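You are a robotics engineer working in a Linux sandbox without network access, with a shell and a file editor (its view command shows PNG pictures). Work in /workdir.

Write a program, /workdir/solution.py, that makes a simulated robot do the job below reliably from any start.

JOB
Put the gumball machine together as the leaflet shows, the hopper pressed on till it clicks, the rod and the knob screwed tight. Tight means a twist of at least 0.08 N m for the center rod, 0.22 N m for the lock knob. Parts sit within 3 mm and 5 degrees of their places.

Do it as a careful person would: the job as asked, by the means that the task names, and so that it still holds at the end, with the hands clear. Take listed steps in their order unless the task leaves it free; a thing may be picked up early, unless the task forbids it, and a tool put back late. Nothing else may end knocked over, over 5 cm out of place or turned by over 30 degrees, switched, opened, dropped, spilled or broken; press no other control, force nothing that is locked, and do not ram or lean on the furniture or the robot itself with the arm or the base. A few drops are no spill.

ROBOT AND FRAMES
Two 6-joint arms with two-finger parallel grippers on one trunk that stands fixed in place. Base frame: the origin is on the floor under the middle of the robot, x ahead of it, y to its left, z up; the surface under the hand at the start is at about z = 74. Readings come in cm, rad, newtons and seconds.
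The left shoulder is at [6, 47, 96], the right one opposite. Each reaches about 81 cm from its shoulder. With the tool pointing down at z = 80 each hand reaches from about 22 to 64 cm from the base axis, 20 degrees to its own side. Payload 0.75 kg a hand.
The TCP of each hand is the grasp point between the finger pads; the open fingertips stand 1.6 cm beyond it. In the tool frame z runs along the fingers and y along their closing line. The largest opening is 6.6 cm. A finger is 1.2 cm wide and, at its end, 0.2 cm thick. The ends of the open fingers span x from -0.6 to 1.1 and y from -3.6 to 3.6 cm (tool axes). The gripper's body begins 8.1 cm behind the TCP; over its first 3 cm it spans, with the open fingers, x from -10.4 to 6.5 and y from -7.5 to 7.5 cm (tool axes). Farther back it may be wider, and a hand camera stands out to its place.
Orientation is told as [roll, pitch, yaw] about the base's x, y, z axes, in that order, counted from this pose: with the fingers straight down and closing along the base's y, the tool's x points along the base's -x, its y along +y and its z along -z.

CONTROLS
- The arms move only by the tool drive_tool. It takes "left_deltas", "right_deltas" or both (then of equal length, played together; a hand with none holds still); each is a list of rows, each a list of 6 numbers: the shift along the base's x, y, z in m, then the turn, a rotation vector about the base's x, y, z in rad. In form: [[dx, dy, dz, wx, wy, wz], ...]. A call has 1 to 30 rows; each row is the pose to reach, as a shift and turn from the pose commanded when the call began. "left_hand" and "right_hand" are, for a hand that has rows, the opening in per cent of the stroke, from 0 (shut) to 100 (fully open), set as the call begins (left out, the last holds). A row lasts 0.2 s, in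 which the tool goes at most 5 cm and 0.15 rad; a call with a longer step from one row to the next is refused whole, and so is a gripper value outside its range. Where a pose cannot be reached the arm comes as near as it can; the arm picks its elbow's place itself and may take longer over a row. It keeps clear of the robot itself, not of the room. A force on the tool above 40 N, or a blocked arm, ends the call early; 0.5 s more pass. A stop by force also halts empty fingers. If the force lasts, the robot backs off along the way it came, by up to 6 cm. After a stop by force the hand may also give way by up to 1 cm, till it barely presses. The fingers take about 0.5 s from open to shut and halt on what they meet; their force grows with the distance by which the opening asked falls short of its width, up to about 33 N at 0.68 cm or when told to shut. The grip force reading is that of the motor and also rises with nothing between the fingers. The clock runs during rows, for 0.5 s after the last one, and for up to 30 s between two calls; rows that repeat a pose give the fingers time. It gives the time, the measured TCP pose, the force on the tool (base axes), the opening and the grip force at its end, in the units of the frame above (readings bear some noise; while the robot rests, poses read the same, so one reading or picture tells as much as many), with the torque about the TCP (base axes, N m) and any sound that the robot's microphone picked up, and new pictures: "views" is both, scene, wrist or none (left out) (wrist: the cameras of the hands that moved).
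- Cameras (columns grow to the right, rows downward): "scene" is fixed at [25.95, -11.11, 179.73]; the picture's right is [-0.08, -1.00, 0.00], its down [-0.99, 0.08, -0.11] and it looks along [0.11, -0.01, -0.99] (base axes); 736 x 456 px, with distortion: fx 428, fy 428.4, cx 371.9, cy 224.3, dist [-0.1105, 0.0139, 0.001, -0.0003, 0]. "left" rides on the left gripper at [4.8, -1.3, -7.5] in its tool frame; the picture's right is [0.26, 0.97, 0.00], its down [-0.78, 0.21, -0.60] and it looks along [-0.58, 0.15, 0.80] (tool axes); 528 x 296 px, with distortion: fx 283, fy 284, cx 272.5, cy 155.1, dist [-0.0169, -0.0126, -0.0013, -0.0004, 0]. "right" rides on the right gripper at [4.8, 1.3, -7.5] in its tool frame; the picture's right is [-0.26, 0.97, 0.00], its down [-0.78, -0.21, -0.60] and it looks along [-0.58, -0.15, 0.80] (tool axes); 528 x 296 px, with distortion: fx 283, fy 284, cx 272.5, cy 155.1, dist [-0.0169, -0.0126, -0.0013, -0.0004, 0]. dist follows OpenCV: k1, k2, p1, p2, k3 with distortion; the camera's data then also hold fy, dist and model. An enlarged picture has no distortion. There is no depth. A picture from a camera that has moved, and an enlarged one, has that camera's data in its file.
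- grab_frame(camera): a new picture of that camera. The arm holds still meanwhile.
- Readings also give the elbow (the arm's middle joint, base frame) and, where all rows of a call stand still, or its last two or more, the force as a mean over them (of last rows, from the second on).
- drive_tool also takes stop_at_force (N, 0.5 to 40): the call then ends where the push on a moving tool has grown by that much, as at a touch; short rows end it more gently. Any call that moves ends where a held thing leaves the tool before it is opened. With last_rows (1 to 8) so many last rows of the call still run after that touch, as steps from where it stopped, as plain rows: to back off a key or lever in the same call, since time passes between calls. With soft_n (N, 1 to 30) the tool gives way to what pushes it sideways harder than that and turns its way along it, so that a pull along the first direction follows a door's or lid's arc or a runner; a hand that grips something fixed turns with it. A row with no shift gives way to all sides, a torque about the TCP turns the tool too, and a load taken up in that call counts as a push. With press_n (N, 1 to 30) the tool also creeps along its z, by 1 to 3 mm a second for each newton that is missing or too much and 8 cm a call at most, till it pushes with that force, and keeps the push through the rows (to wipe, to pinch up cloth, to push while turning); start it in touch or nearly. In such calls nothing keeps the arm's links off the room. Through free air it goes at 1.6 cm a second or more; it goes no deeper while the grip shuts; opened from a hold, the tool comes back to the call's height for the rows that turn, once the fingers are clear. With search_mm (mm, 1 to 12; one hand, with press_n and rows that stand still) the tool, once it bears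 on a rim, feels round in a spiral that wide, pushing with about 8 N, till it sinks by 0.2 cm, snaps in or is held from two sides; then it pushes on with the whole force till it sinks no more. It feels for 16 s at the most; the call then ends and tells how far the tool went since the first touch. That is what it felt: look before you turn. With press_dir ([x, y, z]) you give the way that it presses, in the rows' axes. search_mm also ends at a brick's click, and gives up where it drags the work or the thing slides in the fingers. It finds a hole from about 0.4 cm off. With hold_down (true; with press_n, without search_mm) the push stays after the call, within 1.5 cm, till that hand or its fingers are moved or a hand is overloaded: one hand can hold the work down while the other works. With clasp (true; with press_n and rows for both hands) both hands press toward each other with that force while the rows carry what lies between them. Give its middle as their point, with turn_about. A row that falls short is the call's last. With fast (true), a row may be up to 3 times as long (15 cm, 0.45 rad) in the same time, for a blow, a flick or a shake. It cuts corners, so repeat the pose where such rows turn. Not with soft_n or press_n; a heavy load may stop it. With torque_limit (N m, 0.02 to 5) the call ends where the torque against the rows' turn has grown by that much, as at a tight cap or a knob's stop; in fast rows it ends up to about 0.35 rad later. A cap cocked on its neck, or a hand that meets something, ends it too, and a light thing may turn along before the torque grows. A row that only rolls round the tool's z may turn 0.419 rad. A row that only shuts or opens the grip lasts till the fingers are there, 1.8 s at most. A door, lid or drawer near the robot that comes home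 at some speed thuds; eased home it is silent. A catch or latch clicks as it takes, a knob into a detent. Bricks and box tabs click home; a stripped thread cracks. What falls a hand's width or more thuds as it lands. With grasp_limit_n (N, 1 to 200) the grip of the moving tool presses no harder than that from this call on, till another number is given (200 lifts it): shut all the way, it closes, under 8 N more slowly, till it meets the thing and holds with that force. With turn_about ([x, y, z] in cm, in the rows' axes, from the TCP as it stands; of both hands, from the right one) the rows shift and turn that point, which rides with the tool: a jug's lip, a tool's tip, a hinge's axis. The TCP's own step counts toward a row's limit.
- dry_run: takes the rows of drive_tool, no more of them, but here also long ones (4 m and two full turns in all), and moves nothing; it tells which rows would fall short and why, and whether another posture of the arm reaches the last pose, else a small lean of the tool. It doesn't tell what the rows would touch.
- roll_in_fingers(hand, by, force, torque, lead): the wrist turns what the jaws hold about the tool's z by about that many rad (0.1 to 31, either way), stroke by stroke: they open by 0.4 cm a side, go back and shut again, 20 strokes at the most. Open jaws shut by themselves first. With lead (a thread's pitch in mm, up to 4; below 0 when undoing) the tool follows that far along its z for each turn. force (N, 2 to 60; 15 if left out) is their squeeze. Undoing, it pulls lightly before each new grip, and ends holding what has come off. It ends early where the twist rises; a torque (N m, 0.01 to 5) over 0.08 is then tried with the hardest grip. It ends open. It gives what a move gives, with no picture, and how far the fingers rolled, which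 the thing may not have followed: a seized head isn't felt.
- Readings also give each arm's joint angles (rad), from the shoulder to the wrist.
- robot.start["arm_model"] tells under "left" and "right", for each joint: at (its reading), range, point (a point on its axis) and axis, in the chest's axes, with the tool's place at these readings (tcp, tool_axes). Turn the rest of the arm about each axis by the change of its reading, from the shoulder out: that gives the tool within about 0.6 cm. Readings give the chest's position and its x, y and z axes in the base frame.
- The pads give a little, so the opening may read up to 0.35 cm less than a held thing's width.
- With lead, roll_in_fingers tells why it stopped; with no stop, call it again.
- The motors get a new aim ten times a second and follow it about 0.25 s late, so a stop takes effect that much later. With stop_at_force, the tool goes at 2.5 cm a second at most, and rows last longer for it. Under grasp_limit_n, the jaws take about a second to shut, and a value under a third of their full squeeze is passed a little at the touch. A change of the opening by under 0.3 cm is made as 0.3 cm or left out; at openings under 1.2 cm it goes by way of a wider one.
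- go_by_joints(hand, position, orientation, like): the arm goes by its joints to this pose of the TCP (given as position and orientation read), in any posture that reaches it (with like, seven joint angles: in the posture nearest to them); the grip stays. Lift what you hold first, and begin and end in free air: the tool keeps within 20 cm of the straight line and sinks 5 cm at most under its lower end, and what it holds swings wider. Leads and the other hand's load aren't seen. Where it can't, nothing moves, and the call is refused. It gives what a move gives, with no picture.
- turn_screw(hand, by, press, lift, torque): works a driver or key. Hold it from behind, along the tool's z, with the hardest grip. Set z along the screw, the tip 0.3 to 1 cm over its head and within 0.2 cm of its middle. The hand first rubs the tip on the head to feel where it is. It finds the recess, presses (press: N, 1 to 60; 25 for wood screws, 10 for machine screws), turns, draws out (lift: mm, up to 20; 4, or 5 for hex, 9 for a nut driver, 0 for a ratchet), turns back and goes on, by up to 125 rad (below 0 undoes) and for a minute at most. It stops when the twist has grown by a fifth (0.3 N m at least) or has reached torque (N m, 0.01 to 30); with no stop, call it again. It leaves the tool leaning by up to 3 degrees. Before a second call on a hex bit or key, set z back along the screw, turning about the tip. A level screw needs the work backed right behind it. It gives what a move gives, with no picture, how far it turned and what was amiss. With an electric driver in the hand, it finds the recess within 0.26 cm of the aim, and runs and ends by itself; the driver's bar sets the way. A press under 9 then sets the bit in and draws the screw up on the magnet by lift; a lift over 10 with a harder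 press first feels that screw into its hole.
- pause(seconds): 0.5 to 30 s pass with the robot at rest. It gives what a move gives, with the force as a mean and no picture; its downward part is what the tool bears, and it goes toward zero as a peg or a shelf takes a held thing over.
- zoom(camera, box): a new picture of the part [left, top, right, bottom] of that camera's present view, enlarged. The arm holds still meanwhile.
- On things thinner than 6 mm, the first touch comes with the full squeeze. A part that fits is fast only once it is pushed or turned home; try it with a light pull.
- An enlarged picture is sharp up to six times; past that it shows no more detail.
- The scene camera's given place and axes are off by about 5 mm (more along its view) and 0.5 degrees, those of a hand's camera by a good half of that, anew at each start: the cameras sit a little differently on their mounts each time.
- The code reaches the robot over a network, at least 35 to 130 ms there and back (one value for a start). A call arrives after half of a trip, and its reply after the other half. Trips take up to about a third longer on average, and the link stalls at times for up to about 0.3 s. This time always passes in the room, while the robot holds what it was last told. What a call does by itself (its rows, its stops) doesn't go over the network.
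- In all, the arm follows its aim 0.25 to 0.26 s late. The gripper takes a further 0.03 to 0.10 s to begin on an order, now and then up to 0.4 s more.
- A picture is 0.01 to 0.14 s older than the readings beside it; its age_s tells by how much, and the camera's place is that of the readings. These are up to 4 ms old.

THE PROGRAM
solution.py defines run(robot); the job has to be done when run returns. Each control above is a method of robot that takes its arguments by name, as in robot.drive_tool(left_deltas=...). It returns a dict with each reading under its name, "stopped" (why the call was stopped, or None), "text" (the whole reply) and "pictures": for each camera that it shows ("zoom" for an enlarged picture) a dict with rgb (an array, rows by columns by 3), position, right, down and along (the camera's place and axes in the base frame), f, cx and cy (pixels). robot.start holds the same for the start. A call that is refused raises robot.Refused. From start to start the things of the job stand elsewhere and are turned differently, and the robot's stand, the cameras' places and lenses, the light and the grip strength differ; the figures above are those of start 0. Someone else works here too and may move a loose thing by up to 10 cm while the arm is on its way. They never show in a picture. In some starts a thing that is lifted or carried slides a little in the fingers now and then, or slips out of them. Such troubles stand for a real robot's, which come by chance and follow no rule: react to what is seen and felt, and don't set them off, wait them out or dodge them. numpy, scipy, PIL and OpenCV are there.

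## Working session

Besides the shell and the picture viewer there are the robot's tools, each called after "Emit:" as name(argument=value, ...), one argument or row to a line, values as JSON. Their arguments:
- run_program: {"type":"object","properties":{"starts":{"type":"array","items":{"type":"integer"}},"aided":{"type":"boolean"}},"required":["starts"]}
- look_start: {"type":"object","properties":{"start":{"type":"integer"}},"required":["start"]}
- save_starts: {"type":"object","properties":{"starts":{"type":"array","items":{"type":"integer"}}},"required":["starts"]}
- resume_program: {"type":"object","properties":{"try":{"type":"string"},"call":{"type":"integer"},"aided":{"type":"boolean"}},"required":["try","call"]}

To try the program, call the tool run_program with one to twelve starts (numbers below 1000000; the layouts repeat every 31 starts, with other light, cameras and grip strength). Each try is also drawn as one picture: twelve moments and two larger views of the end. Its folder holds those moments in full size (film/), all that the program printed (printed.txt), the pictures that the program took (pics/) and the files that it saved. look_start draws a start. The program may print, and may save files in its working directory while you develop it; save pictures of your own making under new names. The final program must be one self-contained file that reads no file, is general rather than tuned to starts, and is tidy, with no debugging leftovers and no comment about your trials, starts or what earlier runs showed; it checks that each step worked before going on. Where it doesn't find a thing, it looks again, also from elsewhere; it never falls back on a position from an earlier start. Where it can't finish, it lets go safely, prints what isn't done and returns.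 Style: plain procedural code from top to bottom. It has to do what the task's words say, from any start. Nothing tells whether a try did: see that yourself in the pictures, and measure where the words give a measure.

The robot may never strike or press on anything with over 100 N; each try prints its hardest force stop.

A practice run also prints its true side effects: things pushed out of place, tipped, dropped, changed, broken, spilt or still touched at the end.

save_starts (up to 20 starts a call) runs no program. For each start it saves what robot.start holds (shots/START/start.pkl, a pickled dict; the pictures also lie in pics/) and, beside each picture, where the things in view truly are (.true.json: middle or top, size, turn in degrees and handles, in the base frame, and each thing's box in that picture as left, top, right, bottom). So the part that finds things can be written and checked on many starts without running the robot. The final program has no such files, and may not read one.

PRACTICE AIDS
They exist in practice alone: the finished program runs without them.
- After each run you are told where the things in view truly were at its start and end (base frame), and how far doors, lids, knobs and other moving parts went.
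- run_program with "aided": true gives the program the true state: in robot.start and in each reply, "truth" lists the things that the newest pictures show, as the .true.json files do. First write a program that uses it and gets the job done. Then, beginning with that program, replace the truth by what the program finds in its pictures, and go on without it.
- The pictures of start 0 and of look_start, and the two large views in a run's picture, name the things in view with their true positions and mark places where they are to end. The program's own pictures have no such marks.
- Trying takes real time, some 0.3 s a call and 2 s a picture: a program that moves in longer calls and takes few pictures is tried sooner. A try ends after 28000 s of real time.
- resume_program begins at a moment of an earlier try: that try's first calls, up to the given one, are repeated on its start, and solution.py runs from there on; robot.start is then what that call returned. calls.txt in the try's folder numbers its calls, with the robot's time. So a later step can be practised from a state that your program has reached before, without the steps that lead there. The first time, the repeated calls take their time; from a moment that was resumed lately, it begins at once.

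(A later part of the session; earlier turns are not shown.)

```bash
cd /workdir; cat src/d_finding.py
```

```text
# ---------------------------------------------------------------- finding the parts on the table

CELL = 0.25
GRID = np.mgrid[16:80:CELL, -62:42:CELL, TABLE_Z:TABLE_Z + 1][..., 0].transpose(1, 2, 0)
# For each part: its material, the two heights and the two radii between which that shows, and after how many
# degrees of turn it looks the same.
SIGNS = {"lid": (RED, 0, 1, 0, 4.8, 0), "base": (RED, 0, 8, 0, 6.6, 360),
         "hopper": (RED, 0.5, 1.1, 0, 6.0, 90), "ring": (BLACK, 0, 1.2, 3.3, 4.4, 0),
         "plate": (BLUE, 0, 0.8, 1.2, 3.2, 120), "knob": (GOLD, 0, 1.7, 0, 1.3, 0),
         "globe": (GLASS, 3, 7, 3.8, 5.8, 0), "cup": (BLACK, 0, 3.8, 0, 2.7, 180),
         "stand": (BLACK, 0, 2.5, 1.2, 2.8, 90), "wheel": (WHITE, 0, 0.9, 0, 3.4, 60),
         "mechanism": (STEEL, 0, 4.5, 0, 2.3, 360), "rod": (STEEL, 0, 1.4, 0, 3.0, 60)}
# For each part that a fall may tip over: the point to hold it by then, and the turns with which it can come to rest.
TIPPINGS = {"cup": [(0, 0, 2.2), (np.pi / 2, 0, 0), (0, np.pi / 2, 0), (np.pi, 0, 0)],
            "mechanism": [(0, 0.96, 2.9), (0.8, 0, 0), (-np.pi / 2, 0, 0)], "rod": [(0, 0, 3.8), (np.pi / 2, 0, 0)],
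            "knob": [(0, 0, 0.8), (0, np.pi / 2, 0), (np.pi, 0, 0)]}
ROD_IN_STAND = pose([0, 0, 0.4])
# Places, yaws and leans from which the hands' cameras see all of the table between them.
LOOKOUTS = [("right", 32, -20, 0, 0.3), ("left", 32, 20, 0, 0.3), ("right", 26, -10, 0.6, 0.3),
            ("right", 32, -40, 0, 0.3), ("left", 32, 10, -1.6, 0), ("right", 26, -10, 1.6, 0)]


def sampled(view, layer, points, beyond=0):
    uv = pixels(view, points).astype(np.float32)
    return cv2.remap(layer, uv[..., 0], uv[..., 1], cv2.INTER_LINEAR, borderValue=beyond)


def cover(view, things):
    """Where these things show in a picture, with a small margin."""
    shown = render(view, [(dict(shape, colours=0 * shape["colours"]), place) for shape, place in things])["index"] > 0
    return cv2.dilate(shown.astype(np.float32), np.ones((5, 5), np.uint8))


def bare_table(world, view):
    """How much each pixel looks like the table's top."""
    shade, middle = np.log(view["image"] + 8), GRID[40:190, 90:330]
    hidden = sampled(view, cover(view, robot_shapes(world, view)), middle, 1)
    table = np.median(sampled(view, shade, middle)[hidden == 0], axis=0)
    for allowed in (1.6, 1.0):
        off = shade - table
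        bright = off.mean(2)
        bare = (ramp(np.linalg.norm(off - bright[..., None], axis=2) / allowed, 0.07, 0.035)
                * ramp(bright / allowed, -0.35, -0.2) * ramp(bright / allowed, 0.18, 0.1)).astype(np.float32)
        weight = cv2.GaussianBlur(bare, (0, 0), 25)[..., None]
        table = (cv2.GaussianBlur(shade * bare[..., None], (0, 0), 25) + 0.05 * table) / (weight + 0.05)
    return bare


def rim_mean(view, layer, spots, low, high, inner, outer, beyond=0):
    """The mean of a layer along the outlines of upright drums of these radii that stand on each of the spots."""
    layer, total = cv2.GaussianBlur(layer.astype(np.float32), (0, 0), 1), 0
    radii = inner + (outer - inner) * (np.arange(40) + 0.5) / 40
    for radius, angle in zip(radii, 2.4 * np.arange(40)):
        way = np.array([np.cos(angle), np.sin(angle), 0])
        height = np.where((spots - view["pose"][:3, 3]) @ way > 0, high, low)
        total += radius * sampled(view, layer, spots + radius * way + height[..., None] * UP, beyond)
    return total / radii.sum()


def likely_spots(world, view, bare, name, missing):
    """Scores and places of the patches of a part's size and colour that no other part explains."""
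    material, low, high, inner, outer, _ = SIGNS[name]
    looks = view["looks"][material] if material in (RED, BLUE, GOLD) else 1 - view["looks"][[RED, BLUE]].max(0)
    if material in (BLACK, WHITE, GLASS):
        dark = ramp(view["image"].mean(2) / np.average(view["image"].mean(2), weights=bare + 1e-6), 0.75, 0.55)
        looks = looks * (dark if material == BLACK else 1 - 0.7 * dark)
    if material == GLASS:
        cool = np.log(view["image"][..., 2] + 8) - np.log(view["image"][..., 0] + 8)
        cool -= cv2.GaussianBlur(cool * bare, (0, 0), 40) / cv2.GaussianBlur(bare + 1e-4, (0, 0), 40)
        bare = ramp(cool, 0.065, 0.025)
    others, hidden, spots = cover(view, parts(world, missing)), cover(view, robot_shapes(world, view)), GRID[::2, ::2]
    patch = looks * (1 - bare) * (1 - others) * (1 - hidden)
    score = (rim_mean(view, patch, spots, low, high, inner, outer)
             - rim_mean(view, patch + 0.4 * hidden, spots, low, high, outer + 0.6, outer + 1.8, 0.4))
    score *= 0.3 + rim_mean(view, np.maximum(bare, others), spots, low, high, outer + 1, outer + 3)
    score *= spots[..., 0] < world["back"]
    for thing in obstacles(world, missing):
        score[sideways_gap(thing, spots) < 0.4 * outer] = 0
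    if name in world["local"]:
        score *= 1 - 0.6 * ramp(np.linalg.norm((spots - placed(world, name)[:3, 3])[..., :2], axis=2), 12, 25)
    best = []
    while score.max() > 0.12 and len(best) < 5:
        best.append((score.max(), spots.reshape(-1, 3)[score.argmax()]))
        score[np.linalg.norm(spots - best[-1][1], axis=2) < 0.6 * outer + 2.5] = 0
    return best


def resting(name, tipping):
    """The pose of a part that lies tipped over on the table, with the point to hold it by over the origin."""
    rot = turn(tipping)
    return pose(-(rot @ TIPPINGS[name][0]) * [1, 1, 0] - UP * (MESHES[name]["points"] @ rot[2]).min(), rot)


def try_spot(view, name, spot, others, riders, any_way_up):
    """The merit of the best fit of a part near a spot, and its pose there on the table. The riders go along with it."""
    fits, rests = [(0.0, pose())], [(pose(), SIGNS[name][5])]
    if any_way_up and name in TIPPINGS:
        rests += [(resting(name, tipping), 360) for tipping in TIPPINGS[name][1:]]
    for rest, period in rests:
        doubt = np.diag(np.square([0.7, 0.7, 0.2, 0.005, 0.005, 0.15 if period else 0.001]))
        for yaw in np.radians(range(0, max(period, 1), 30)):
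            place = pose(spot, yaw=yaw) @ rest
            aboard = [(shape, place @ local) for shape, local in riders]
            fit = fit_pose(view, MESHES[name], place, doubt, others + aboard)
            if fit:
                level = twist(fit["step"], apply(place, MESHES[name]["middle"])) @ pose(spot, yaw=yaw)
                level = pose(level[:3, 3] * [1, 1, 0], yaw=yaw_of(level))
                fits.append((fit["merit"] - 0.1 * tipped(rest), level @ rest))
    print("   tried", name, spot, np.round([fit[0] for fit in fits[1:]], 2))  # DBG
    return max(fits, key=lambda fit: fit[0])


def try_stand(view, spot, others):
    """The stand shows little of itself, so it is told by the rod that stands in it."""
    stand, rod = (MESHES["stand"], inverse(ROD_IN_STAND)), (MESHES["rod"], ROD_IN_STAND)
    merit, place = try_spot(view, "rod", apply(ROD_IN_STAND, spot), others, [stand], False)
    return merit, try_spot(view, "stand", place[:3, 3] + UP * TABLE_Z, others, [rod], False)[1]


def search(world, camera, names):
    """Searches all that a camera sees for these parts. Gives the names of those that it didn't find."""
    if not names:
        return []
    view, missing = overview(world, camera), list(names)
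    for name in SIGNS:
        if camera in HANDS and name in world["local"] and name not in (*names, *world["astray"]):
            observe(world, view, name, SURE_MERIT[name])
    view["pose"] = placed(world, eye_of(camera))
    bare = bare_table(world, view)
    for name in names:
        best, size, known = (0.0,), SIGNS[name][4] + 2, name in world["local"]
        aboard = machine(world)[1:] * (name == "base")
        riders = [(MESHES[other], inverse(placed(world, name)) @ placed(world, other)) for other in aboard]
        for score, spot in likely_spots(world, view, bare, name, missing + aboard):
            if 0.75 * score > best[0]:
                height = BODIES["rod" if name == "stand" else name][3]
                close = snap(world, camera, spot + corners(size + 3 * (name == "rod"), 0, height))
                others = in_the_way(world, close, missing + aboard, MESHES[name], pose(spot))
                if name == "stand":
                    merit, place = try_stand(close, spot, others)
                else:
                    merit, place = try_spot(close, name, spot, others, riders, known)
                print("   CAND", camera, name, round(score, 2), round(merit, 2), place[:2, 3], name in TRUTH and length(place[:2, 3] - TRUTH[name]["centre"][:2]) < 2)  # DBG
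                if merit > SURE_MERIT[name] and score * merit > best[0]:
                    best = (score * merit, place, close)
        if best[0]:
            set_frame(world, name, "table", best[1], [0.1, 0.1, 0, 0, 0, 0.03])
            fit = measure(world, best[2], name)
            if fit:
                loosen(world, name, [10, 10, 0, 0, 0, 0.1])
                learn(world, fit["rates"], fit["told"], fit["pull"])
                missing.remove(name)
    return missing


def overview(world, camera):
    table = np.array([(x, y, TABLE_Z) for x in (21, 75) for y in (-56, 36)])
    return snap(world, camera, None if camera in HANDS else table)


def rod_in_stand(world):
    """Looks from near by whether the rod stands or leans in its stand."""
    last_place = world["local"]["rod"]
    stand_rod(world, yaw_of(last_place), [0.25, 0.25, 0.03, 0.08, 0.08, 0.15])
    travel(world, "right", view_pose(world, "right", "rod", 0.4), width=FULL_OPENING)
    there = look_at(world, "right", "rod", 3.0) and look_at(world, "right", "rod", share=1.0)
    park(world, "right")
    if not there:
        world["local"]["rod"] = last_place
    return there


def stand_rod(world, yaw, spread):
    set_frame(world, "rod", "stand", ROD_IN_STAND @ pose(yaw=yaw - yaw_of(world["local"]["stand"])), spread)
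    hang(world, "rod", "table")


def find(world, names):
    """Looks for parts from above and then, as long as any is missing, with the hands' cameras from several sides."""
    for hand in HANDS:
        park(world, hand)
    if "rod" in names and rod_in_stand(world):
        names = [name for name in names if name != "rod"]
    missing = search(world, "scene", names) if world["mishaps"] < 2 else names
    for hand, x, y, yaw, lean in LOOKOUTS:
        if missing:
            travel(world, hand, pose([x, y, 108], leaning(yaw, -lean)), width=FULL_OPENING)
            missing = search(world, hand, missing)
            park(world, hand)
    if missing and search(world, "scene", missing):
        raise Trouble("not found: " + ", ".join(missing))


def survey(world):
    """Finds all parts, and ties what the camera above sees to what the right hand sees."""
    find(world, [name for name in SIGNS if name != "rod"])
    stand_rod(world, wrap(yaw_of(world["local"]["stand"]), np.pi / 2), [0.1, 0.1, 0, 0.01, 0.01, 0.05])
    view = overview(world, "scene")
    bare = bare_table(world, view)
    mark_out(world, sampled(view, bare, GRID) > 0.5)
    for hand in HANDS:
        calibrate(world, hand)
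    travel(world, "right", view_pose(world, "right", "base", 0.4))
    look_at(world, "right", "base", 3.0)
    look_at(world, "right", "base")
    mark_out(world, sampled(dict(view, pose=placed(world, "scene")), bare, GRID) > 0.5)


def mark_out(world, bare):
    """Takes for the place to work in what lies between the parts, and the bare table within the box round them.

    Where there is neither a part nor bare table, other things may stand.
    """
    points = np.vstack([footprint(name, placed(world, name)) for name in BODIES])
    sides = ConvexHull(points[:, :2]).equations
    between = (GRID[..., :2] @ sides[:, :2].T + sides[:, 2]).max(-1) < 0
    boxed = ((GRID > points.min(0)) & (GRID < points.max(0)))[..., :2].all(-1)
    world["area"] = CELL * cv2.distanceTransform((between | boxed & bare).astype(np.uint8), cv2.DIST_L2, 5)
    world["clutter"] = cv2.dilate(cv2.erode((~between & ~bare).astype(np.uint8), np.ones((9, 9))), np.ones((21, 21)))
    world["back"] = max(points[:, 0].max() + 1.5, placed(world, "stand")[0, 3] + 10)


def has_gone(world, view, name):
    """Tells whether the camera above has a clear view of a part's place and doesn't see the part there."""
    loosen(world, name, [0.05, 0.05, 0, 0, 0, 0.005])
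    if convincing(measure(world, view, name), SURE_MERIT[name]):
        return False
    fit = measure(world, snap(world, "scene", outline(world, name, 2)), name)
    return fit is not None and not convincing(fit, SURE_MERIT[name])


def review(world):
    """Checks from above that the loose parts still are where they were, and finds those that aren't."""
    for hand in HANDS:
        park(world, hand)
    view = overview(world, "scene")
    for name in ["base"] + loose(world):
        if name not in ("rod", *world["astray"]) and has_gone(world, view, name):
            world["astray"].add(name)
    lost = [name for name in SIGNS if name in world["astray"]]
    if lost:
        print("   lost", lost)  # DBG
        search(world, "scene", [name for name in lost if world["parent"][name] != "table"])
        find(world, [name for name in lost if world["parent"][name] == "table"])
        world["astray"].clear()
        world["back"] = max([world["back"]] + [outline(world, name)[:, 0].max() + 1.5 for name in lost])
```

```bash
cd /workdir; cat src/g_fitting.py
```

```text
# ---------------------------------------------------------------- fitting the parts

# For each part, in the leaflet's order: what it goes on, its place in the base's frame, in how many turns it fits
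# there, and how far it slides in. For a screwed part the place is where it stands on the start of its thread.
SEATS = {"cup": ("base", (0, 0.73, 4.19), 2, 0.55), "mechanism": ("base", (0, -4.91, 4.48), 1, 4.5),
         "hopper": ("base", (0, 0, 8.5), 2, 0.55), "wheel": ("hopper", (0, 0, 9.6), 6, 3.9),
         "plate": ("wheel", (0, 0, 10.5), 3, 1.6), "rod": ("hopper", (0, 0, 12.9), 12, 0.6),
         "globe": ("hopper", (0, 0, 9.6), 12, 1.85), "ring": ("hopper", (0, 0, 18.5), 12, 0.75),
         "lid": ("rod", (0, 0, 19.1), 12, 4.2), "knob": ("rod", (0, 0, 22.75), 12, 0.55)}
LOWER_PARTS = ("cup", "mechanism", "hopper")
UPPER_PARTS = ("globe", "ring", "lid", "knob")
# These go over a stud. They are held lightly for that, so that they can right themselves on it.
THREADED_ON = ("wheel", "rod", "lid", "knob")
FROM_SIDE, FROM_FRONT = -1.6, -0.5


def seat_pose(world, name):
    """Where a part belongs. One that slides over another is centred on that one."""
    place, host = placed(world, "base") @ world["seats"][name], placed(world, SEATS[name][0])
    if name not in LOWER_PARTS:
        place[:3, 3] = apply(host, UP * ((inverse(host) @ place)[2, 3] + off_seat(world, "hopper")[2]))
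    return place


def off_seat(world, name):
    return difference(placed(world, name), seat_pose(world, name))


def watch_pose(world, target, best_yaw, best_lean=0.45, ray=(-0.62, 0.08, 0.78)):
    """A pose of the left hand, clear of the right one, whose camera sees this point from the side along the ray."""
    things, points = obstacles(world), hand_points(FULL_OPENING)
    other = arm_points("right", placed(world, "right"), carried_points(world, "right"))
    choices = [(1.5 * abs(wrap(yaw - best_yaw)) + distance / 12 + 1.5 * abs(lean - best_lean), yaw, lean, distance)
               for yaw in heading("left", target) + np.linspace(-1.35, 1.35, 19) for lean in np.arange(0.15, 0.8, 0.15)
               for distance in (30, 33, 36, 40, 45) if lean > best_lean - 0.31]
    for _, yaw, lean, distance in sorted(choices):
        rot = leaning(yaw, lean)
        tool = pose(target - rot @ (world["mount"]["left"][:3, 3] + distance * np.array(ray)), rot)
        spots = arm_points("left", tool, points)
        if (in_reach("left", tool, SPAN - 1) and tool[0, 3] > 19 and clearance(world, things, spots) > 3
                and np.linalg.norm(spots[:, None] - other, axis=2).min() > 8):
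            return tool
    raise Trouble("the left hand has no place from which to watch")


def change_sides(world, target):
    """Takes the left hand round the right one, from its place beside the machine to that before it or back."""
    first = hand_yaw(placed(world, "left"))
    for yaw in np.linspace(first, FROM_FRONT if world["watching"] == FROM_SIDE else FROM_SIDE, 4)[1:]:
        travel(world, "left", watch_pose(world, target, yaw))
    world["watching"] = yaw


def take_post(world, target):
    travel(world, "left", watch_pose(world, target, FROM_SIDE), width=FULL_OPENING)
    world["watching"] = FROM_SIDE


def watch(world, camera, name, points, least=LEAST_MERIT):
    """Measures a part and the machine in a picture enlarged on these points. Gives the names of those seen."""
    view, names = snap(world, camera, points), machine(world)[::-1]
    if "hopper" in names and not latched(world):
        loosen(world, "hopper", [0.2, 0.2, 0.1, 0.01, 0.01, 0.03])
    if world["held"].get("right") != name:
        names = dict.fromkeys([name] + names)
    elif camera == "right":
        observe_held(world, "right", view)
    else:
        names = names[::-1] + [name]
    return {other for other in names if observe(world, view, other, least[other])}


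def watch_seat(world, name):
    """Has both hands' cameras measure a part where it meets its seat. Gives the names of the parts that were seen."""
    radius = 0.75 * max(BODIES[name][:3]) + 1.8
    points = placed(world, name)[:3, 3] + corners(radius, -3, 3)
    return watch(world, "right", name, points) | watch(world, "left", name, points)


def expect_machine(world, seen):
    if seen.isdisjoint(machine(world)):
        raise Trouble("the machine isn't where it was")


def watch_machine(world, name):
    """Has the hands' cameras, which have just come to the machine, measure all of it and this part."""
    loosen(world, "base", [0.2, 0.2, 0, 0, 0, 0.02])
    points = np.vstack([outline(world, other, 0.7) for other in machine(world) + [name]])
    watch(world, "right", name, points, SURE_MERIT)
    expect_machine(world, watch(world, "left", name, points, SURE_MERIT))


def square_up_hopper(world):
    """The plug under the hopper is oblong. Holds the hopper up for the left hand to see which way that lies."""
    grip = inverse(world["local"]["hopper"])
    place = pose([30, -10, 111], yaw=1.0 - hand_yaw(grip))
    travel(world, "right", place @ grip)
    travel(world, "left", watch_pose(world, place[:3, 3], FROM_SIDE, 0.95, (-0.83, 0.1, 0.55)), width=FULL_OPENING)
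    loosen_grip(world, "right", 0.5)
    observe_held(world, "right", snap(world, "right", outline(world, "hopper", 1.5)))
    view = snap(world, "left", outline(world, "hopper", 2.0))
    observe(world, view, "hopper")
    view["pose"], place = placed(world, "left eye"), placed(world, "hopper")
    doubt = np.diag([3e-3] * 3 + [1e-5] * 3)
    fits = [fit_pose(view, HOPPER_PLUG, place @ pose(yaw=yaw), doubt, [(MESHES["hopper"], place)])
            for yaw in (0, np.pi / 2)]
    print("   plug", [fit and round(fit["merit"], 2) for fit in fits], tr("hopper"), round(np.degrees(yaw_of(place))))  # DBG
    if not all(fits):
        raise Trouble("the hopper's plug doesn't show")
    if fits[1]["merit"] > fits[0]["merit"]:
        set_frame(world, "hopper", "right", world["local"]["hopper"] @ pose(yaw=np.pi / 2), np.zeros(6))
        loosen_grip(world, "right", 1.0)
    park(world, "left")
    world["seats"]["hopper"] = plan_fitting(world, "hopper", [(0, "right", inverse(world["local"]["hopper"]))])[2]
    if world["seats"]["hopper"] is None:
        raise Trouble("the hopper can't be turned to fit")


def nudge(world, shift, angle=0.0, wait=0, **options):
    """Shifts the right hand's aim and turns it about its own axis, leaving the lead on each joint as it is."""
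    first = world["aim"]["right"]
    last = joints_for("right", pose(shift) @ forward("right", first)[0]) + [0, 0, 0, 0, 0, angle]
    return drive(world, "right", [first] * wait + [last] * 3, **options)


def bring_over(world, name):
    """Carries the held part over the machine and has both hands' cameras measure it there."""
    entry, seat, top = SEATS[name][3], seat_pose(world, name), machine_top(world)
    travel(world, "right", tool_for(world, "right", raised(seat, max(entry + 2, top + 1.2 - seat[2, 3]))))
    take_post(world, seat[:3, 3] + UP * entry)
    loosen_grip(world, "right", 1.0)
    watch_machine(world, name)
    report(world, "over", name)  # DBG


def line_up(world, name, offset):
    """Holds the part just over the mouth of its seat, as exactly as the cameras can tell."""
    goal = lambda gap: tool_for(world, "right", pose(offset + UP * (SEATS[name][3] + gap)) @ seat_pose(world, name))
    glide(world, "right", [goal(1.0)], pace=1.5, grasp_limit_n=4 if name in THREADED_ON else 200)
    for attempt in range(7):
        settle(world, "right", goal(0.4), world["local"][name][:3, 3], 0.05 if attempt else 0.15)
        loosen_grip(world, "right", 0.15)
        expect_machine(world, watch_seat(world, name))
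        report(world, "lined", name)  # DBG
        if attempt in (0, 3):
            change_sides(world, placed(world, name)[:3, 3])
            watch_seat(world, name)
            report(world, "other side", name)  # DBG
        miss = off_seat(world, name)
        centred = length(miss[:2] - offset[:2]) < 0.05 + 0.01 * attempt
        if attempt and centred and length(miss[3:]) < 0.022 + 0.003 * attempt:
            return


def lower(world, name):
    """Lowers the part in short steps until it bears on something. Tells whether it has gone into its seat."""
    start, sent, lag, force, entry = world["read"]["right"][2, 3], 0.0, 0.0, 0.0, SEATS[name][3]
    height = lambda: off_seat(world, name)[2]
    guided = lambda: entry > 3 and height() < entry - 1.9
    while (height() > (0.3 if force > 3.5 else -0.2 if name in THREADED_ON else -0.5)
           and lag < (0.9 if guided() else 0.33 if name in THREADS else 0.55)):
        step = 0.35 if height() > 0.9 else 0.17
        force = nudge(world, -step * UP)["right_mean force"][2]
        sent += step
        lag = sent - start + world["read"]["right"][2, 3]
        print("    low", round(sent, 2), round(lag, 2), (off_seat(world, name)[:3] * 10).round(1), world["reply"]["right_mean force"])  # DBG
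    if force > 8:
        nudge(world, UP * max(lag - 0.15, 0))
    loosen_grip(world, "right", 0.5)
    watch_seat(world, name)
    report(world, "lowered", name)  # DBG
    return sits(world, name) or guided()


def sits(world, name):
    miss = off_seat(world, name)
    return (length(miss[:2]) < 0.3 and miss[2] < np.clip(0.3 * SEATS[name][3], 0.3, 0.45)
            and length(miss[3:5]) < max(0.07, 0.25 / MESHES[name]["radius"]))


def latched(world):
    """The hopper's catch snaps when it takes and pops when it lets go."""
    return world["heard"].rfind("snap") > world["heard"].rfind("pop")


def press_home(world, name):
    """Takes the hopper, or a part that bears on it, by its middle and pushes straight down until the hopper clicks."""
    straddle(world, name)
    set_fingers(world, "right", 0, 5, grasp_limit_n=200)
    for _ in range(3):
        for camera in HANDS:
            watch(world, camera, "hopper", np.vstack([outline(world, other, 0.7) for other in ("base", "hopper")]))
        play = placed(world, "base")[:3, 1]
        aside = off_seat(world, "hopper")[:3] @ play
        report(world, "centring", "hopper")  # DBG
        if abs(aside) < 0.13:
            break
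        nudge(world, -aside * play)
    way, first = -UP - 0.16 * turn([0, 0, world["aim"]["right"][0]])[:, 0], world["aim"]["right"]
    for _ in range(12):
        if latched(world) or world["reply"]["stopped"] or world["reply"]["right_ft_force"][2] > 30:
            break
        aside = give_way(world) * [1, 1, 0]
        first = joints_for("right", pose(aside) @ forward("right", first)[0])
        nudge(world, 0.5 * way + aside)
        print("    press", world["reply"]["right_ft_force"], tr("hopper"))  # DBG
    drive(world, "right", [first] * 3)
    set_fingers(world, "right", GRIPS[name][1] + 1.3)
    if not latched(world):
        raise Trouble("the hopper doesn't click")
    pin(world, "hopper", SEATS["hopper"][1][2])


def insert(world, name):
    """Sets the held part into its seat, trying beside the first aim where it catches on the rim."""
    if name == "hopper":
        square_up_hopper(world)
    bring_over(world, name)
    for x, y in ((0, 0), (0, 0), (0.12, 0), (-0.12, 0), (0, 0.12), (0, -0.12)):
        line_up(world, name, np.array([x, y, 0]))
        if lower(world, name):
            let_go(world, "right", SEATS[name][0], [0.05, 0.05, 0.1, 0.015, 0.015, 0.015])
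            return
    raise Trouble(f"the {name} doesn't go into its place")


def inspect(world, name):
    """Tells whether a part that the fingers have left sits in its place. It may have slid there by itself."""
    seat = apply(seat_pose(world, name), MESHES[name]["points"])
    view = snap(world, "left", np.vstack([outline(world, name, 1.0), seat]))
    left_at, stuck = world["local"][name], measure(world, view, name)
    world["local"][name] = inverse(placed(world, SEATS[name][0])) @ seat_pose(world, name)
    home = measure(world, view, name)
    if stuck and (not home or stuck["merit"] > home["merit"] + 0.02):
        world["local"][name] = left_at
    seen = watch_seat(world, name)
    report(world, "inspected", name)  # DBG
    return name in seen and sits(world, name)


def revisit(world, name):
    """Brings the empty hands back to a part that was left on the machine. Tells whether it sits in its place."""
    place = seat_pose(world, name)
    travel(world, "right", pose([*place[:2, 3], machine_top(world) + 3.5], leaning(0.4, 0)), width=FULL_OPENING)
    take_post(world, place[:3, 3])
    loosen(world, name, [0.1, 0.1, 0.2, 0.02, 0.02, 0.05])
    watch_machine(world, "base")
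    return inspect(world, name)


def turn_home(world, name):
    """Turns the wheel or the plate on its post until it lies square to the base."""
    period = 2 * np.pi / SEATS[name][2]
    for _ in range(4):
        loosen(world, name, [0, 0, 0, 0, 0, period / 4])
        if name not in watch_seat(world, name):
            raise Trouble(f"the {name} doesn't show in its place")
        miss = wrap(yaw_of(in_base(world, name)), period)
        print("   turn", name, round(np.degrees(miss), 1), true_w(name))  # DBG
        if abs(miss) < 0.05:
            return
        straddle(world, name)
        shut_on(world, name, 6)
        nudge(world, np.zeros(3), miss + np.sign(miss) * SLACK[5])
        set_fingers(world, "right", GRIPS[name][1] + 1.3)
        world["local"][name] = world["local"][name] @ pose(yaw=-miss)
        draw_back(world, "right", name)


def pin(world, name, height):
    """Notes that a part is now fast at this height in the base."""
    host = placed(world, SEATS[name][0])
    local = inverse(host) @ placed(world, "base") @ pose(UP * height, yaw=yaw_of(in_base(world, name)))
    local = pose(local[:3, 3] * UP, yaw=yaw_of(local))
    set_frame(world, name, SEATS[name][0], local, [0.03, 0.03, 0.05, 0.003, 0.003, 0.02])
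```

```bash
cd /workdir; cat src/h_screwing.py src/i_main.py src/f_handling.py
```

```text
# ---------------------------------------------------------------- screwing

# For each screwed part: the twist (N m) beyond which it counts as tight, and its height then.
THREADS = {"rod": (0.17, 12.3), "knob": (0.27, 22.2)}
FLATS = {"rod": 6, "knob": 12}
PITCH = 0.1
STROKE = np.pi / 3
FREE_STROKES = 31


def give_way(world, push=0.0):
    """The shift that takes the right hand away from what pushes it, all but this upward push."""
    axes = turn([0, 0, world["aim"]["right"][0]])
    force = (world["reply"].get("right_mean force") or np.zeros(3)) @ axes - push * UP
    return axes @ ((force - np.clip(force, -1, 1)) * [0.012, 0.06, 0.03])


def roll(world, angle, wait=0, push=0.0, **options):
    """Turns the right hand about its own axis. It follows the thread down and gives way to what pushes it."""
    reply = nudge(world, give_way(world, push) - UP * PITCH * angle / (2 * np.pi), angle, wait, **options)
    if reply["stopped"] or "pop" in str(reply.get("heard")):
        raise Trouble("the hand was stopped while it turned" if reply["stopped"] else "the hopper has come loose")
    return reply["right_moment"][2]


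def roll_back(world, name, angle):
    nudge(world, give_way(world) * [1, 1, 0], -angle, 2, width=GRIPS[name][1] + 1.3, fast=True)


def straddle(world, name):
    """Sets the open fingers, upright, on both sides of a part that stands in its place, square to two flats."""
    flats, place = FLATS.get(name, 12), placed(world, name)
    grip = pose(UP * GRIPS[name][0] - DOWN @ TIP, DOWN)
    tools = [pose(place[:3, 3], yaw=yaw_of(place) + 2 * np.pi * k / flats) @ grip for k in range(flats)]
    tool = min(tools, key=lambda tool: abs(joints_for("right", tool)[5] + STROKE / 2))
    set_fingers(world, "right", open_width(name, tool), 2)
    glide(world, "right", [raised(tool, 0.3)], pace=1.0)
    watch_seat(world, name)
    settle(world, "right", pose(placed(world, name)[:3, 3] - place[:3, 3]) @ tool, TIP * [0, 0, 1], 0.06, 8, 0.7)
    world["way"]["right"] = np.zeros(6)
    drive(world, "right", [joints_for("right", world["read"]["right"]) + world["bias"]["right"]] * 2)


def run_down(world, name):
    """Runs a part down the free length of its thread with a light grip, noting the twist that reads as none."""
    twists = world["idle twists"]
    while len(twists) < FREE_STROKES and (len(twists) < 6 or np.mean(twists[-2:]) < np.median(twists) + 0.08):
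        twists.append(roll(world, STROKE, 5, width=0, grasp_limit_n=6))
        print("   ", len(twists), twists[-1], world["reply"]["right_mean force"], opening(world, "right"), world["reply"]["right_position"], tr(name))  # DBG
        roll_back(world, name, STROKE)
    return np.median(twists)


def seated(world):
    return max(world["twists"]) > 0.05


def tight(world, name):
    return np.mean(sorted(world["twists"])[-3:]) > THREADS[name][0]


def note_twist(world, twist_now, idle):
    if twist_now - idle > 0.03:
        twist_now = (twist_now + call(world, "pause", seconds=0.5)["right_moment"][2]) / 2
    world["twists"].append(twist_now - idle)
    print("   ", 0, round(twist_now - idle, 3), world["reply"]["right_mean force"], opening(world, "right"), tr("knob" if "knob" in machine(world) else "rod"), tr("base"))  # DBG


def shut_on(world, name, force):
    set_fingers(world, "right", 0, 5, grasp_limit_n=force)
    if abs(opening(world, "right") - GRIPS[name][1]) > 0.3:
        raise Trouble(f"the {name} didn't come between the fingers")
    return opening(world, "right")


def find_flats(world, name):
    """Feels round a part for where it is narrowest, and leaves the open fingers square to these flats."""
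    side, widths = 2 * np.pi / FLATS[name], []
    for _ in range(6):
        widths.append(shut_on(world, name, 7))
        roll_back(world, name, side / 6)
    flats = np.angle(-np.exp(-2j * np.pi * np.arange(6) / 6) @ widths) / FLATS[name]
    print("    flats", widths, round(np.degrees(flats)))  # DBG
    nudge(world, np.zeros(3), flats - 0.02)


def light_stroke(world, name, idle):
    """Turns a part on with a light grip, and no farther than to where it begins to bear."""
    shut_on(world, name, 14)
    for _ in range(3):
        if not seated(world):
            note_twist(world, roll(world, STROKE / 3), idle)


def firm_stroke(world, name, idle):
    """Turns a part on by one of its sides, in small steps and with the hardest grip, bearing down on it."""
    find_flats(world, name)
    shut_on(world, name, 7)
    roll(world, 0.0, width=0, grasp_limit_n=14)
    for _ in range(72 // FLATS[name]):
        if not tight(world, name):
            note_twist(world, roll(world, 2 * np.pi / 72, push=6.0, width=0, grasp_limit_n=200), idle)


def tighten(world, name, idle):
    """Goes on stroke by stroke, each at the same height on the part, until the twist has clearly passed the mark."""
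    height = lambda: forward("right", world["aim"]["right"])[0][2, 3]
    level = height()
    for _ in range(20):
        if tight(world, name):
            return
        if seated(world):
            firm_stroke(world, name, idle)
        else:
            light_stroke(world, name, idle)
            level -= PITCH * STROKE / (2 * np.pi)
        nudge(world, UP * max(level - height(), 0))
        roll_back(world, name, 0 if seated(world) else STROKE)
    raise Trouble(f"the {name} doesn't get tight")


def screw_down(world, name):
    fix_aim(world, "right")
    straddle(world, name)
    idle = run_down(world, name)
    mark(world, name + "_run")  # DBG
    tighten(world, name, idle)
    pin(world, name, THREADS[name][1])


# ---------------------------------------------------------------- the job

def install(world, name):
    """Does one step of the leaflet, or what is left of it."""
    if name in loose(world) or not revisit(world, name):
        prepare(world, name)
        fetch(world, name)
        world["idle twists"], world["twists"] = [], [0.0] * 3
        mark(world, name + "_held")  # DBG
        insert(world, name)
        mark(world, name + "_in")  # DBG
        if name not in ("hopper", *THREADS):
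            draw_back(world, "right", name)
        if not inspect(world, name):
            raise Trouble(f"the {name} doesn't sit in its place")
    if name in ("wheel", "plate"):
        turn_home(world, name)
    if name in ("hopper", "wheel", "plate", "lid", "knob") and not latched(world):
        press_home(world, "lid" if name == "knob" else name)
    if name in THREADS:
        screw_down(world, name)
    draw_back(world, "right", name)
    if name == "knob" and not latched(world):
        raise Trouble("the hopper has come loose")


def clear_hands(world):
    """Sets down what a hand still holds and takes the hands up and away."""
    for hand in HANDS:
        name = world["held"].get(hand)
        if name:
            glide(world, hand, [raised(placed(world, hand), 1 + SEATS[name][3])], pace=1.0)
            put_down(world, hand, world["taken from"])
        elif opening(world, hand) < FULL_OPENING - 1:
            set_fingers(world, hand, opening(world, hand) + 0.8)
        park(world, hand)


def assemble(world, todo):
    while todo:
        try:
            mark(world, todo[0])  # DBG
            clear_hands(world)
            review(world)
            install(world, todo[0])
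            todo.pop(0)
            world["mishaps"] = 0
        except Trouble as trouble:
            world["mishaps"] += 1
            if world["mishaps"] > 5:
                raise
            print(f"{todo[0]}: {trouble}; trying again")
            for hand in HANDS:
                loosen(world, hand + " joints", 0.25 * world["mishaps"] * JOINT_ERRORS)


def run(robot):
    world, todo = new_world(robot), list(SEATS)
    try:
        survey(world)
        assemble(world, todo)
        print("The gumball machine is put together.")
    except (Trouble, robot.Refused) as trouble:
        print(f"Stopped: {trouble}. Not done: {', '.join(todo)}.")
    for _ in range(3):
        with suppress(Trouble, robot.Refused):
            clear_hands(world)
# ---------------------------------------------------------------- picking up and putting down

# For each part: the height of the fingertips, the width between them, and for a part that is taken by its wall
# the wall's distance from the middle.
GRIPS = {"base": (6.2, 0.58, 4.91), "cup": (2.3, 4.8, 0), "mechanism": (3.3, 2.27, 0), "hopper": (1.8, 0.96, 0),
         "wheel": (1.2, 2.14, 0), "plate": (0.6, 3.4, 0), "rod": (4.6, 1.39, 0), "globe": (8.95, 0.3, 3.77),
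         "ring": (0.35, 1.08, 3.86), "lid": (2.0, 3.17, 0), "knob": (0.35, 2.72, 0)}
LENGTHS = {"cup": 5.0, "mechanism": 5.5}
GRIP_STEPS = {"base": 4, "cup": 4, "mechanism": 4, "rod": 6}
TIP = np.array([0.1, 0, 1.5])


def grips(name):
    """The poses, in a part's frame, in which a tool can hold it."""
    height, _, wall = GRIPS[name]
    count = GRIP_STEPS.get(name, 24)
    for lean in (0, 0.17, 0.33, 0.48, 0.62, 0.75, 0.82, 0.89):
        for yaw in np.arange(count) * 2 * np.pi / count:
            for side in ((0, 2.35, -2.35) if name == "cup" else (wall, -wall) if wall else (0,)):
                spot = turn([0, 0, yaw]) @ [0.8 * lean, side, height + 0.6 * lean]
                rot = leaning(yaw, lean)
                if name == "mechanism":
                    spot[1] = 0.96 if lengthwise(rot) else 0.39
                if name != "base" or spot[1] > -1:
                    yield pose(spot - rot @ TIP, rot)


def low_grips(name, place):
    """The poses, in a part's frame, in which a tool can hold it when it lies tipped over at this place."""
    way, count = (place[:, 0], GRIP_STEPS.get(name, 8)) if place[2, 2] < -0.9 else (place[:, 2], 2)
    for yaw in np.arctan2(way[1], way[0]) + np.arange(count) * 2 * np.pi / count:
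        for lean in (-0.64, -0.48, -0.32, -0.16, 0, 0.17, 0.33, 0.48, 0.65, 0.82):
            rot = leaning(yaw, lean)
            spot = apply(place, TIPPINGS[name][0]) + 0.6 * rot[:, 2]
            yield inverse(place) @ pose(np.maximum(spot, [-np.inf, -np.inf, TABLE_Z + 0.55]) - rot @ TIP, rot)


def rest_with(name, grip, place):
    """How a grip can set down a part that it takes from this place: upright, turned onto its side, or as it lay."""
    if stands_up(grip):
        return pose()
    over = turn(-np.pi / 2 * turns_over(grip, place) * (place @ grip)[:3, 1])
    return resting(name, turn_vector(over @ place[:3, :3]))


def eased(tool):
    """The tool, turned back a little about its tips if the hand would come too near the table."""
    lacking = TABLE_Z + 1.7 - apply(tool, HAND_POINTS)[:, 2].min()
    return tool @ twist(np.array([0, 0, 0, 0, np.clip(lacking / 10, 0, 0.17) * (tool[2, 0] < 0), 0]), TIP)


def turns_over(grip, place):
    return place[2, 2] < -0.9 and (place @ grip)[2, 0] > 0.55


def stands_up(grip):
    return grip[2, 2] < -0.58 and grip[2, 0] < 0.72


def lengthwise(grip):
    return abs(grip[0, 1]) > 0.7


def grip_width(name, grip):
    if name == "cup" and abs(inverse(grip)[1, 3]) > 1:
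        return 0.21
    return LENGTHS[name] if name in LENGTHS and lengthwise(grip) else GRIPS[name][1]


def open_width(name, grip):
    return min(grip_width(name, grip) + (3.2 if name == "rod" else 2.1), FULL_OPENING)


def look_at(world, hand, name, extra=1.0, share=0.85):
    """Tells whether a hand's camera sees a part with this share of the merit that leaves no doubt."""
    return observe(world, snap(world, hand, outline(world, name, extra)), name, share * SURE_MERIT[name])


def expect(world, hand, name, extra=1.0, share=0.85):
    if not look_at(world, hand, name, extra, share):
        raise astray(world, name, "isn't where it was")


def square_up_cup(world, hand):
    """The cup is only a little longer than wide. Sees from near by which way it lies; tells if that is as thought."""
    view, thought = snap(world, hand, outline(world, "cup", 0.5)), world["local"]["cup"]
    merits = []
    for local in (thought, thought @ pose(yaw=np.pi / 2)):
        set_frame(world, "cup", world["parent"]["cup"], local, [0.2, 0.2, 0.03, 0.003, 0.003, 0.03])
        fit = measure(world, view, "cup")
        merits.append(fit["merit"] if fit else 0)
    print("   cup merits", merits)  # DBG
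    if merits[0] + 0.02 > merits[1]:
        world["local"]["cup"] = thought
    return merits[0] + 0.02 > merits[1]


def grasp(world, name, hand, grip):
    """Looks at a part on the way down to it, and shuts the fingers on it with this grip."""
    width, lying = grip_width(name, grip), tipped(placed(world, name))
    over = lambda height: pose(height * (UP if lying else placed(world, name)[:3, 2])) @ placed(world, name) @ grip
    above = top_of(name, placed(world, name)) - apply(over(0), TIP)[2] + 1.7
    park(world, HANDS[hand == "left"])
    yaw = hand_yaw(over(0)) + (0, 0, 0.7, -0.7)[world["mishaps"] % 4]
    travel(world, hand, view_pose(world, hand, name, yaw), width=FULL_OPENING, grasp_limit_n=200)
    loosen(world, name, [0.3, 0.3, 0, 0.02 * lying, 0.02 * lying, 0.03])
    expect(world, hand, name, extra=3.0)
    expect(world, hand, name, share=1.0)
    if name == "cup" and not lying and not square_up_cup(world, hand):
        raise Trouble("the cup lies the other way round")
    travel(world, hand, over(above))
    expect(world, hand, name)
    set_fingers(world, hand, open_width(name, grip), 2)
    settle(world, hand, over(above), TIP, 0.25, 2)
    glide(world, hand, [over(0.3)], pace=1.0)
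    expect(world, hand, name, share=0.7)
    settle(world, hand, over(0), TIP, 0.08, 8, 0.7)
    print("   pick miss", (difference(placed(world, hand), placed(world, name) @ grip) * [10, 10, 10, 57, 57, 57]).round(1))  # DBG
    set_fingers(world, hand, 0, 6, grasp_limit_n=200)
    print("   width", name, opening(world, hand))  # DBG
    if not max(width - 0.45, 0.5 * width) < opening(world, hand) < width + 0.35:
        raise astray(world, name, "didn't come between the fingers")


def pick(world, name, hand, grip):
    """Takes a part with this grip, lifts it a little and looks how it sits in the fingers."""
    grasp(world, name, hand, grip)
    if name in loose(world):
        world["taken from"] = placed(world, name)
    take_along(world, hand, name, grip)
    goal = raised(placed(world, hand), 4)
    glide(world, hand, [goal], pace=1.5)
    if placed(world, hand)[2, 3] < goal[2, 3] - 1.3:
        glide(world, hand, [goal])
    if not observe_held(world, hand, snap(world, hand, outline(world, name, 1.5))):
        raise Trouble(f"the {name} doesn't show in the fingers")


def observe_held(world, hand, view):
    """Learns from a hand's own picture how it holds its part. That has slid if it fits clearly better elsewhere."""
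    name, doubt = world["held"][hand], world["doubt"].copy()
    near = measure(world, view, name)
    loosen_grip(world, hand, 4)
    far = measure(world, view, name)
    if not (near and far and far["count"] > max(60, 0.8 * near["count"])
            and far["merit"] > near["merit"] * (near["surprise"] < 40) + (0.1 if name == "globe" else 0.07)):
        world["doubt"] = doubt
    else: print("   SLID", name, view["camera"], round(near["merit"], 2), round(far["merit"], 2), (far["step"] * [10, 10, 10, 57, 57, 57]).round(1))  # DBG
    return observe(world, view, name)


def take_along(world, hand, name, grip):
    """Hangs a part on the hand whose fingers have just shut on it and drawn it to their middle."""
    local = inverse(placed(world, hand)) @ placed(world, name)
    local[1, 3] -= apply(local @ grip, TIP)[1]
    set_frame(world, name, hand, local, np.zeros(6))
    world["held"][hand], world["width"] = name, opening(world, hand)
    loosen_grip(world, hand, 1.5)


def loosen_grip(world, hand, scale):
    """Allows for the held part having slid or swung between the fingers."""
    name = world["held"][hand]
    local, carry = world["local"][name], np.eye(6)
    carry[:3, 3:] = np.cross(np.eye(3), local[:3, 3] - TIP).T
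    spread = scale * np.array([0.13, 0.06, 0.13, 0.06 if GRIPS[name][2] else 0.025, 0.05, 0.04])
    spread[3:] *= 0.25 if name == "knob" else 1
    spread[2] *= 2.5 if name == "rod" else 1
    change = np.kron(np.eye(2), local[:3, :3].T) @ carry * spread
    world["doubt"][SLOT[name], SLOT[name]] += change @ change.T


def let_go(world, hand, parent, spread):
    name = world["held"].pop(hand)
    hang(world, name, parent)
    loosen(world, name, spread)
    set_fingers(world, hand, opening(world, hand) + 1.1, 4)


def tool_for(world, hand, place):
    """The tool's pose that has the held part at this place."""
    return place @ inverse(world["local"][world["held"][hand]])


def put_down(world, hand, place):
    name = world["held"][hand]
    travel(world, hand, tool_for(world, hand, raised(place, 3)), grasp_limit_n=200)
    loosen_grip(world, hand, 0.5)
    observe_held(world, hand, snap(world, hand, outline(world, name, 1.5)))
    tool = eased(tool_for(world, hand, place))
    settle(world, hand, raised(tool, 0.3), TIP, 0.3, 2)
    glide(world, hand, [raised(tool, -0.25)], pace=0.3, free=False)
    let_go(world, hand, "table", np.zeros(6))
    step = difference(placed(world, name), place)
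    place = inverse(placed(world, "table")) @ twist(step * [1, 1, 0, 0, 0, 1], place[:3, 3]) @ place
    set_frame(world, name, "table", place, [0.3, 0.3, 0, 0, 0, 0.06])
    draw_back(world, hand, name)


def draw_back(world, hand, name):
    """Takes a hand straight up until its fingertips are over a part."""
    rise = top_of(name, placed(world, name)) + 2 - apply(placed(world, hand), TIP)[2]
    if rise > 1:
        glide(world, hand, [raised(placed(world, hand), rise)], pace=1.2)
```

```bash
cd /workdir; cat dev/xlib4.py dev/xfull.py dev/final.sh dev/mk.sh; ls runs | tail -30
```

```text
def true_rel(name):
    if name not in TRUTH or 'base' not in TRUTH: return ''
    b,x=TRUTH['base'],TRUTH[name]; d=turn([0,0,-np.radians(b['yaw'])])@(np.array(x['centre'])-b['centre'])
    return 'true rel %s foot %.1f yaw %.0f tilt %d base %s %s'%(d[:2].round(2),x['foot_top_z'][0]-74,wrap(x['yaw']-b['yaw'],360),x['tilt'],b['centre'][:2],b['yaw'])
def tr(n): x=TRUTH.get(n); return x and (x['centre'],x['yaw'])
def true_w(name):
    if name not in TRUTH or 'base' not in TRUTH: return ''
    x=TRUTH[name]; b=TRUTH['base']; d=np.array(x['centre'])-b['centre']
    return 'TRUE %s foot %.1f yaw %.0f tilt %d'%(d[:2].round(1),x['foot_top_z'][0]-74,x['yaw']-b['yaw'],x['tilt'])
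def report(world,tag,name):
    print('  ',tag,name,(off_seat(world,name)*[10,10,10,57,57,57]).round(1),true_w(name),'w',opening(world,'right'))
MARKS={}
def mark(world,tag):
    MARKS[tag]=MARKS.get(tag,0)+1
    print('T',world['reply']['clock'],end=' '); checkpoint(world,tag+('' if MARKS[tag]==1 else str(MARKS[tag])))
def main(robot): real_run(robot)
#!/bin/bash
cd /workdir; cat src/*.py | grep -v '# DBG$' | sed -e :a -e '/^\n*$/{$d;N;ba' -e '}' > solution.py; python3 -m py_compile solution.py && rm -rf __pycache__
#!/bin/bash
cd /workdir; cat src/*.py dev/devrun.py "$@" > solution.py; python3 -m py_compile solution.py && rm -rf __pycache__
080_start9
081_start117
082_start117
083_start104
083_start119
083_start139
083_start144
083_start201
083_start202
083_start203
083_start204
083_start205
083_start206
083_start207
083_start34
084_start139
085_start1000
085_start1001
085_start1002
085_start1003
085_start1004
085_start1005
085_start1006
085_start1007
085_start1008
085_start1009
085_start1010
085_start1011
086_start1005
086_start1006
```

```bash
cd /workdir; cat runs/085_start1006/printed.txt | head -30; ls runs/085_start1006/pics | sed -n 195,310p | tr '\n' ' '; cat dev/devrun.py
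```

```text
cup: the right hand was stopped on its way; trying again
cup: the machine isn't where it was; trying again
mechanism: the mechanism isn't where it was; trying again
mechanism: the mechanism isn't where it was; trying again
globe: the globe slipped out of the fingers; trying again
The gumball machine is put together.
222_zoom.json 222_zoom.png 223_zoom.json 223_zoom.png 225_zoom.json 225_zoom.png 229_zoom.json 229_zoom.png 233_zoom.json 233_zoom.png 238_zoom.json 238_zoom.png 239_zoom.json 239_zoom.png 242_zoom.json 242_zoom.png 243_zoom.json 243_zoom.png 247_zoom.json 247_zoom.png 248_zoom.json 248_zoom.png 255_zoom.json 255_zoom.png 256_zoom.json 256_zoom.png 258_zoom.json 258_zoom.png 259_zoom.json 259_zoom.png 267_zoom.json 267_zoom.png 268_zoom.json 268_zoom.png 271_zoom.json 271_zoom.png 272_zoom.json 272_zoom.png 274_zoom.json 274_zoom.png 281_zoom.json 281_zoom.png 282_zoom.json 282_zoom.png 284_zoom.json 284_zoom.png 288_zoom.json 288_zoom.png 289_zoom.json 289_zoom.png 290_zoom.json 290_zoom.png 291_zoom.json 291_zoom.png 293_zoom.json 293_zoom.png 297_zoom.json 297_zoom.png 298_zoom.json 298_zoom.png 300_right.json 300_right.png 301_zoom.json 301_zoom.png 306_left.json 306_left.png 307_zoom.json 307_zoom.png 311_zoom.json 311_zoom.png 312_zoom.json 312_zoom.png 314_zoom.json 314_zoom.png 319_zoom.json 319_zoom.png 324_zoom.json 324_zoom.png 326_zoom.json 326_zoom.png 335_zoom.json 335_zoom.png 336_zoom.json 336_zoom.png 339_zoom.json 339_zoom.png 340_zoom.json 340_zoom.png 342_zoom.json 342_zoom.png 346_zoom.json 346_zoom.png 350_zoom.json 350_zoom.png 355_zoom.json 355_zoom.png 356_zoom.json 356_zoom.png 359_zoom.json 359_zoom.png 360_zoom.json 360_zoom.png 364_zoom.json 364_zoom.png 365_zoom.json 365_zoom.png 370_zoom.json 370_zoom.png 371_zoom.json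 371_zoom.png 390_zoom.json 390_zoom.png 391_zoom.json 391_zoom.png 394_zoom.json 394_zoom.png 
# ---- dev harness
import pickle,traceback,time
LOG=[]; OBS=[]; TRUTH={}
import builtins
DBG=open('dbg.txt','w')
def print(*a,**k):
    builtins.print(*a,file=DBG,flush=True)
def say(*a):
    print(*a); builtins.print(*a)
np.set_printoptions(precision=2,suppress=True,linewidth=200)
class Proxy:
    def __init__(s,r): s.r=r; s.start=r.start; s.Refused=r.Refused; s.note(r.start)
    def note(s,rep):
        t=rep.get('truth')
        if t:
            for x in (t if isinstance(t,list) else t['things']):
                n=x['name'].split()[-1]
                if n in MESHES and 'foot_top_z' in x: TRUTH[n]=x
    def __getattr__(s,n):
        def f(**kw):
            rep=getattr(s.r,n)(**kw); s.note(rep); LOG.append((n,kw,{k:v for k,v in rep.items() if k not in('pictures',)}))
            extra=[l for l in rep['text'].split('\n') if not l.startswith(('stops so far','left','right','chest','clock','truth','picture','zoom','1','2','3','4','5','6')) and l.strip() or 'out of reach' in l]
            if n not in('zoom','grab_frame') and (extra or rep['stopped']): print('   #%d %s: %s'%(len(LOG),n,' | '.join(extra)[:420]))
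            return rep
        return f
_measure=measure
def measure(world,view,name):
    before=placed(world,name); f=_measure(world,view,name)
    OBS.append(dict(call=len(LOG),name=name,view=dict({k:v for k,v in view.items() if k not in('image','looks','rgb')},jpg=view.setdefault('_j',None) if view.get('_j') is not None else view.update(_j=cv2.imencode('.jpg',view['rgb'],[1,95])[1]) or view['_j']),before=before,fit=f,
        frames={n:placed(world,n) for n in world['local']},parent=dict(world['parent']),width={h:opening(world,h) for h in HANDS},doubt=None if f is None else f['rates']@world['doubt']@f['rates'].T))
    if VERBOSE: print('   obs%d #%d %s %s'%(len(OBS)-1,len(LOG),view['camera'],name),'none' if f is None else 'n%d m%.2f s%.0f %s'%(f['count'],f['merit'],f['surprise'],(f['step']*[10,10,10,57,57,57]).round(1)))
    return f
VERBOSE=True
def from_truth(world):
    for n,x in TRUTH.items():
        set_frame(world,n,'table',pose([x['centre'][0],x['centre'][1],x['foot_top_z'][0]-74],yaw=np.radians(x['yaw']-90*(n=='rod'))),[.3,.3,0,0,0,.03])
    x=TRUTH['rod']; set_frame(world,'stand','table',pose([x['centre'][0],x['centre'][1],0]),[.3,.3,0,0,0,.03])
    world['back']=x['centre'][0]+11
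def tell(world,*names):
    for n in names:
        x=TRUTH[n]; T=placed(world,n); c=apply(T,[0,0,BODIES[n][3]/2])
        print('   TRUE',n,x['centre'],x['yaw'],'tilt',x['tilt'],x['foot_top_z'],'| est',c.round(2),round(np.degrees(yaw_of(T)),1),'tilt',round(np.degrees(tilt_of(T)),1))
real_run=run
def run(robot):
    t0=time.process_time()
    try: main(Proxy(robot))
    except Exception: say(traceback.format_exc()[-700:])
    finally: pickle.dump(dict(log=LOG,obs=OBS),open('log.pkl','wb')); print('cpu',round(time.process_time()-t0),'calls',len(LOG))
def checkpoint(world,tag):
    w={k:v for k,v in world.items() if k not in('robot',)}
    w['reply']={k:v for k,v in w['reply'].items() if k!='pictures'}; w['lens']={c:{k:v for k,v in l.items() if k!='rgb'} for c,l in w['lens'].items()}
    pickle.dump((w,TRUTH,CALL0[0]+len(LOG)),open('cp_%s.pkl'%tag,'wb')); print('CHECKPOINT',tag,CALL0[0]+len(LOG))
CALL0=[0]
def restore(robot,path):
    w,t,n=pickle.load(open(path,'rb')); w['robot']=robot; w.setdefault('heard',''); w.setdefault('astray',set()); w.setdefault('mishaps',0); w.setdefault('twists',[0.]*3); TRUTH.update(t); CALL0[0]=n
    return w
def rel(world,name,seat):
    return (difference(inverse(placed(world,'base'))@placed(world,name),seat)*[10,10,10,57,57,57]).round(1)
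def true_rel(name):
    if name not in TRUTH or 'base' not in TRUTH: return ''
    b,x=TRUTH['base'],TRUTH[name]; d=turn([0,0,-np.radians(b['yaw'])])@(np.array(x['centre'])-b['centre'])
    return 'true rel %s foot %.1f yaw %.0f tilt %d base %s %s'%(d[:2].round(2),x['foot_top_z'][0]-74,wrap(x['yaw']-b['yaw'],360),x['tilt'],b['centre'][:2],b['yaw'])
```

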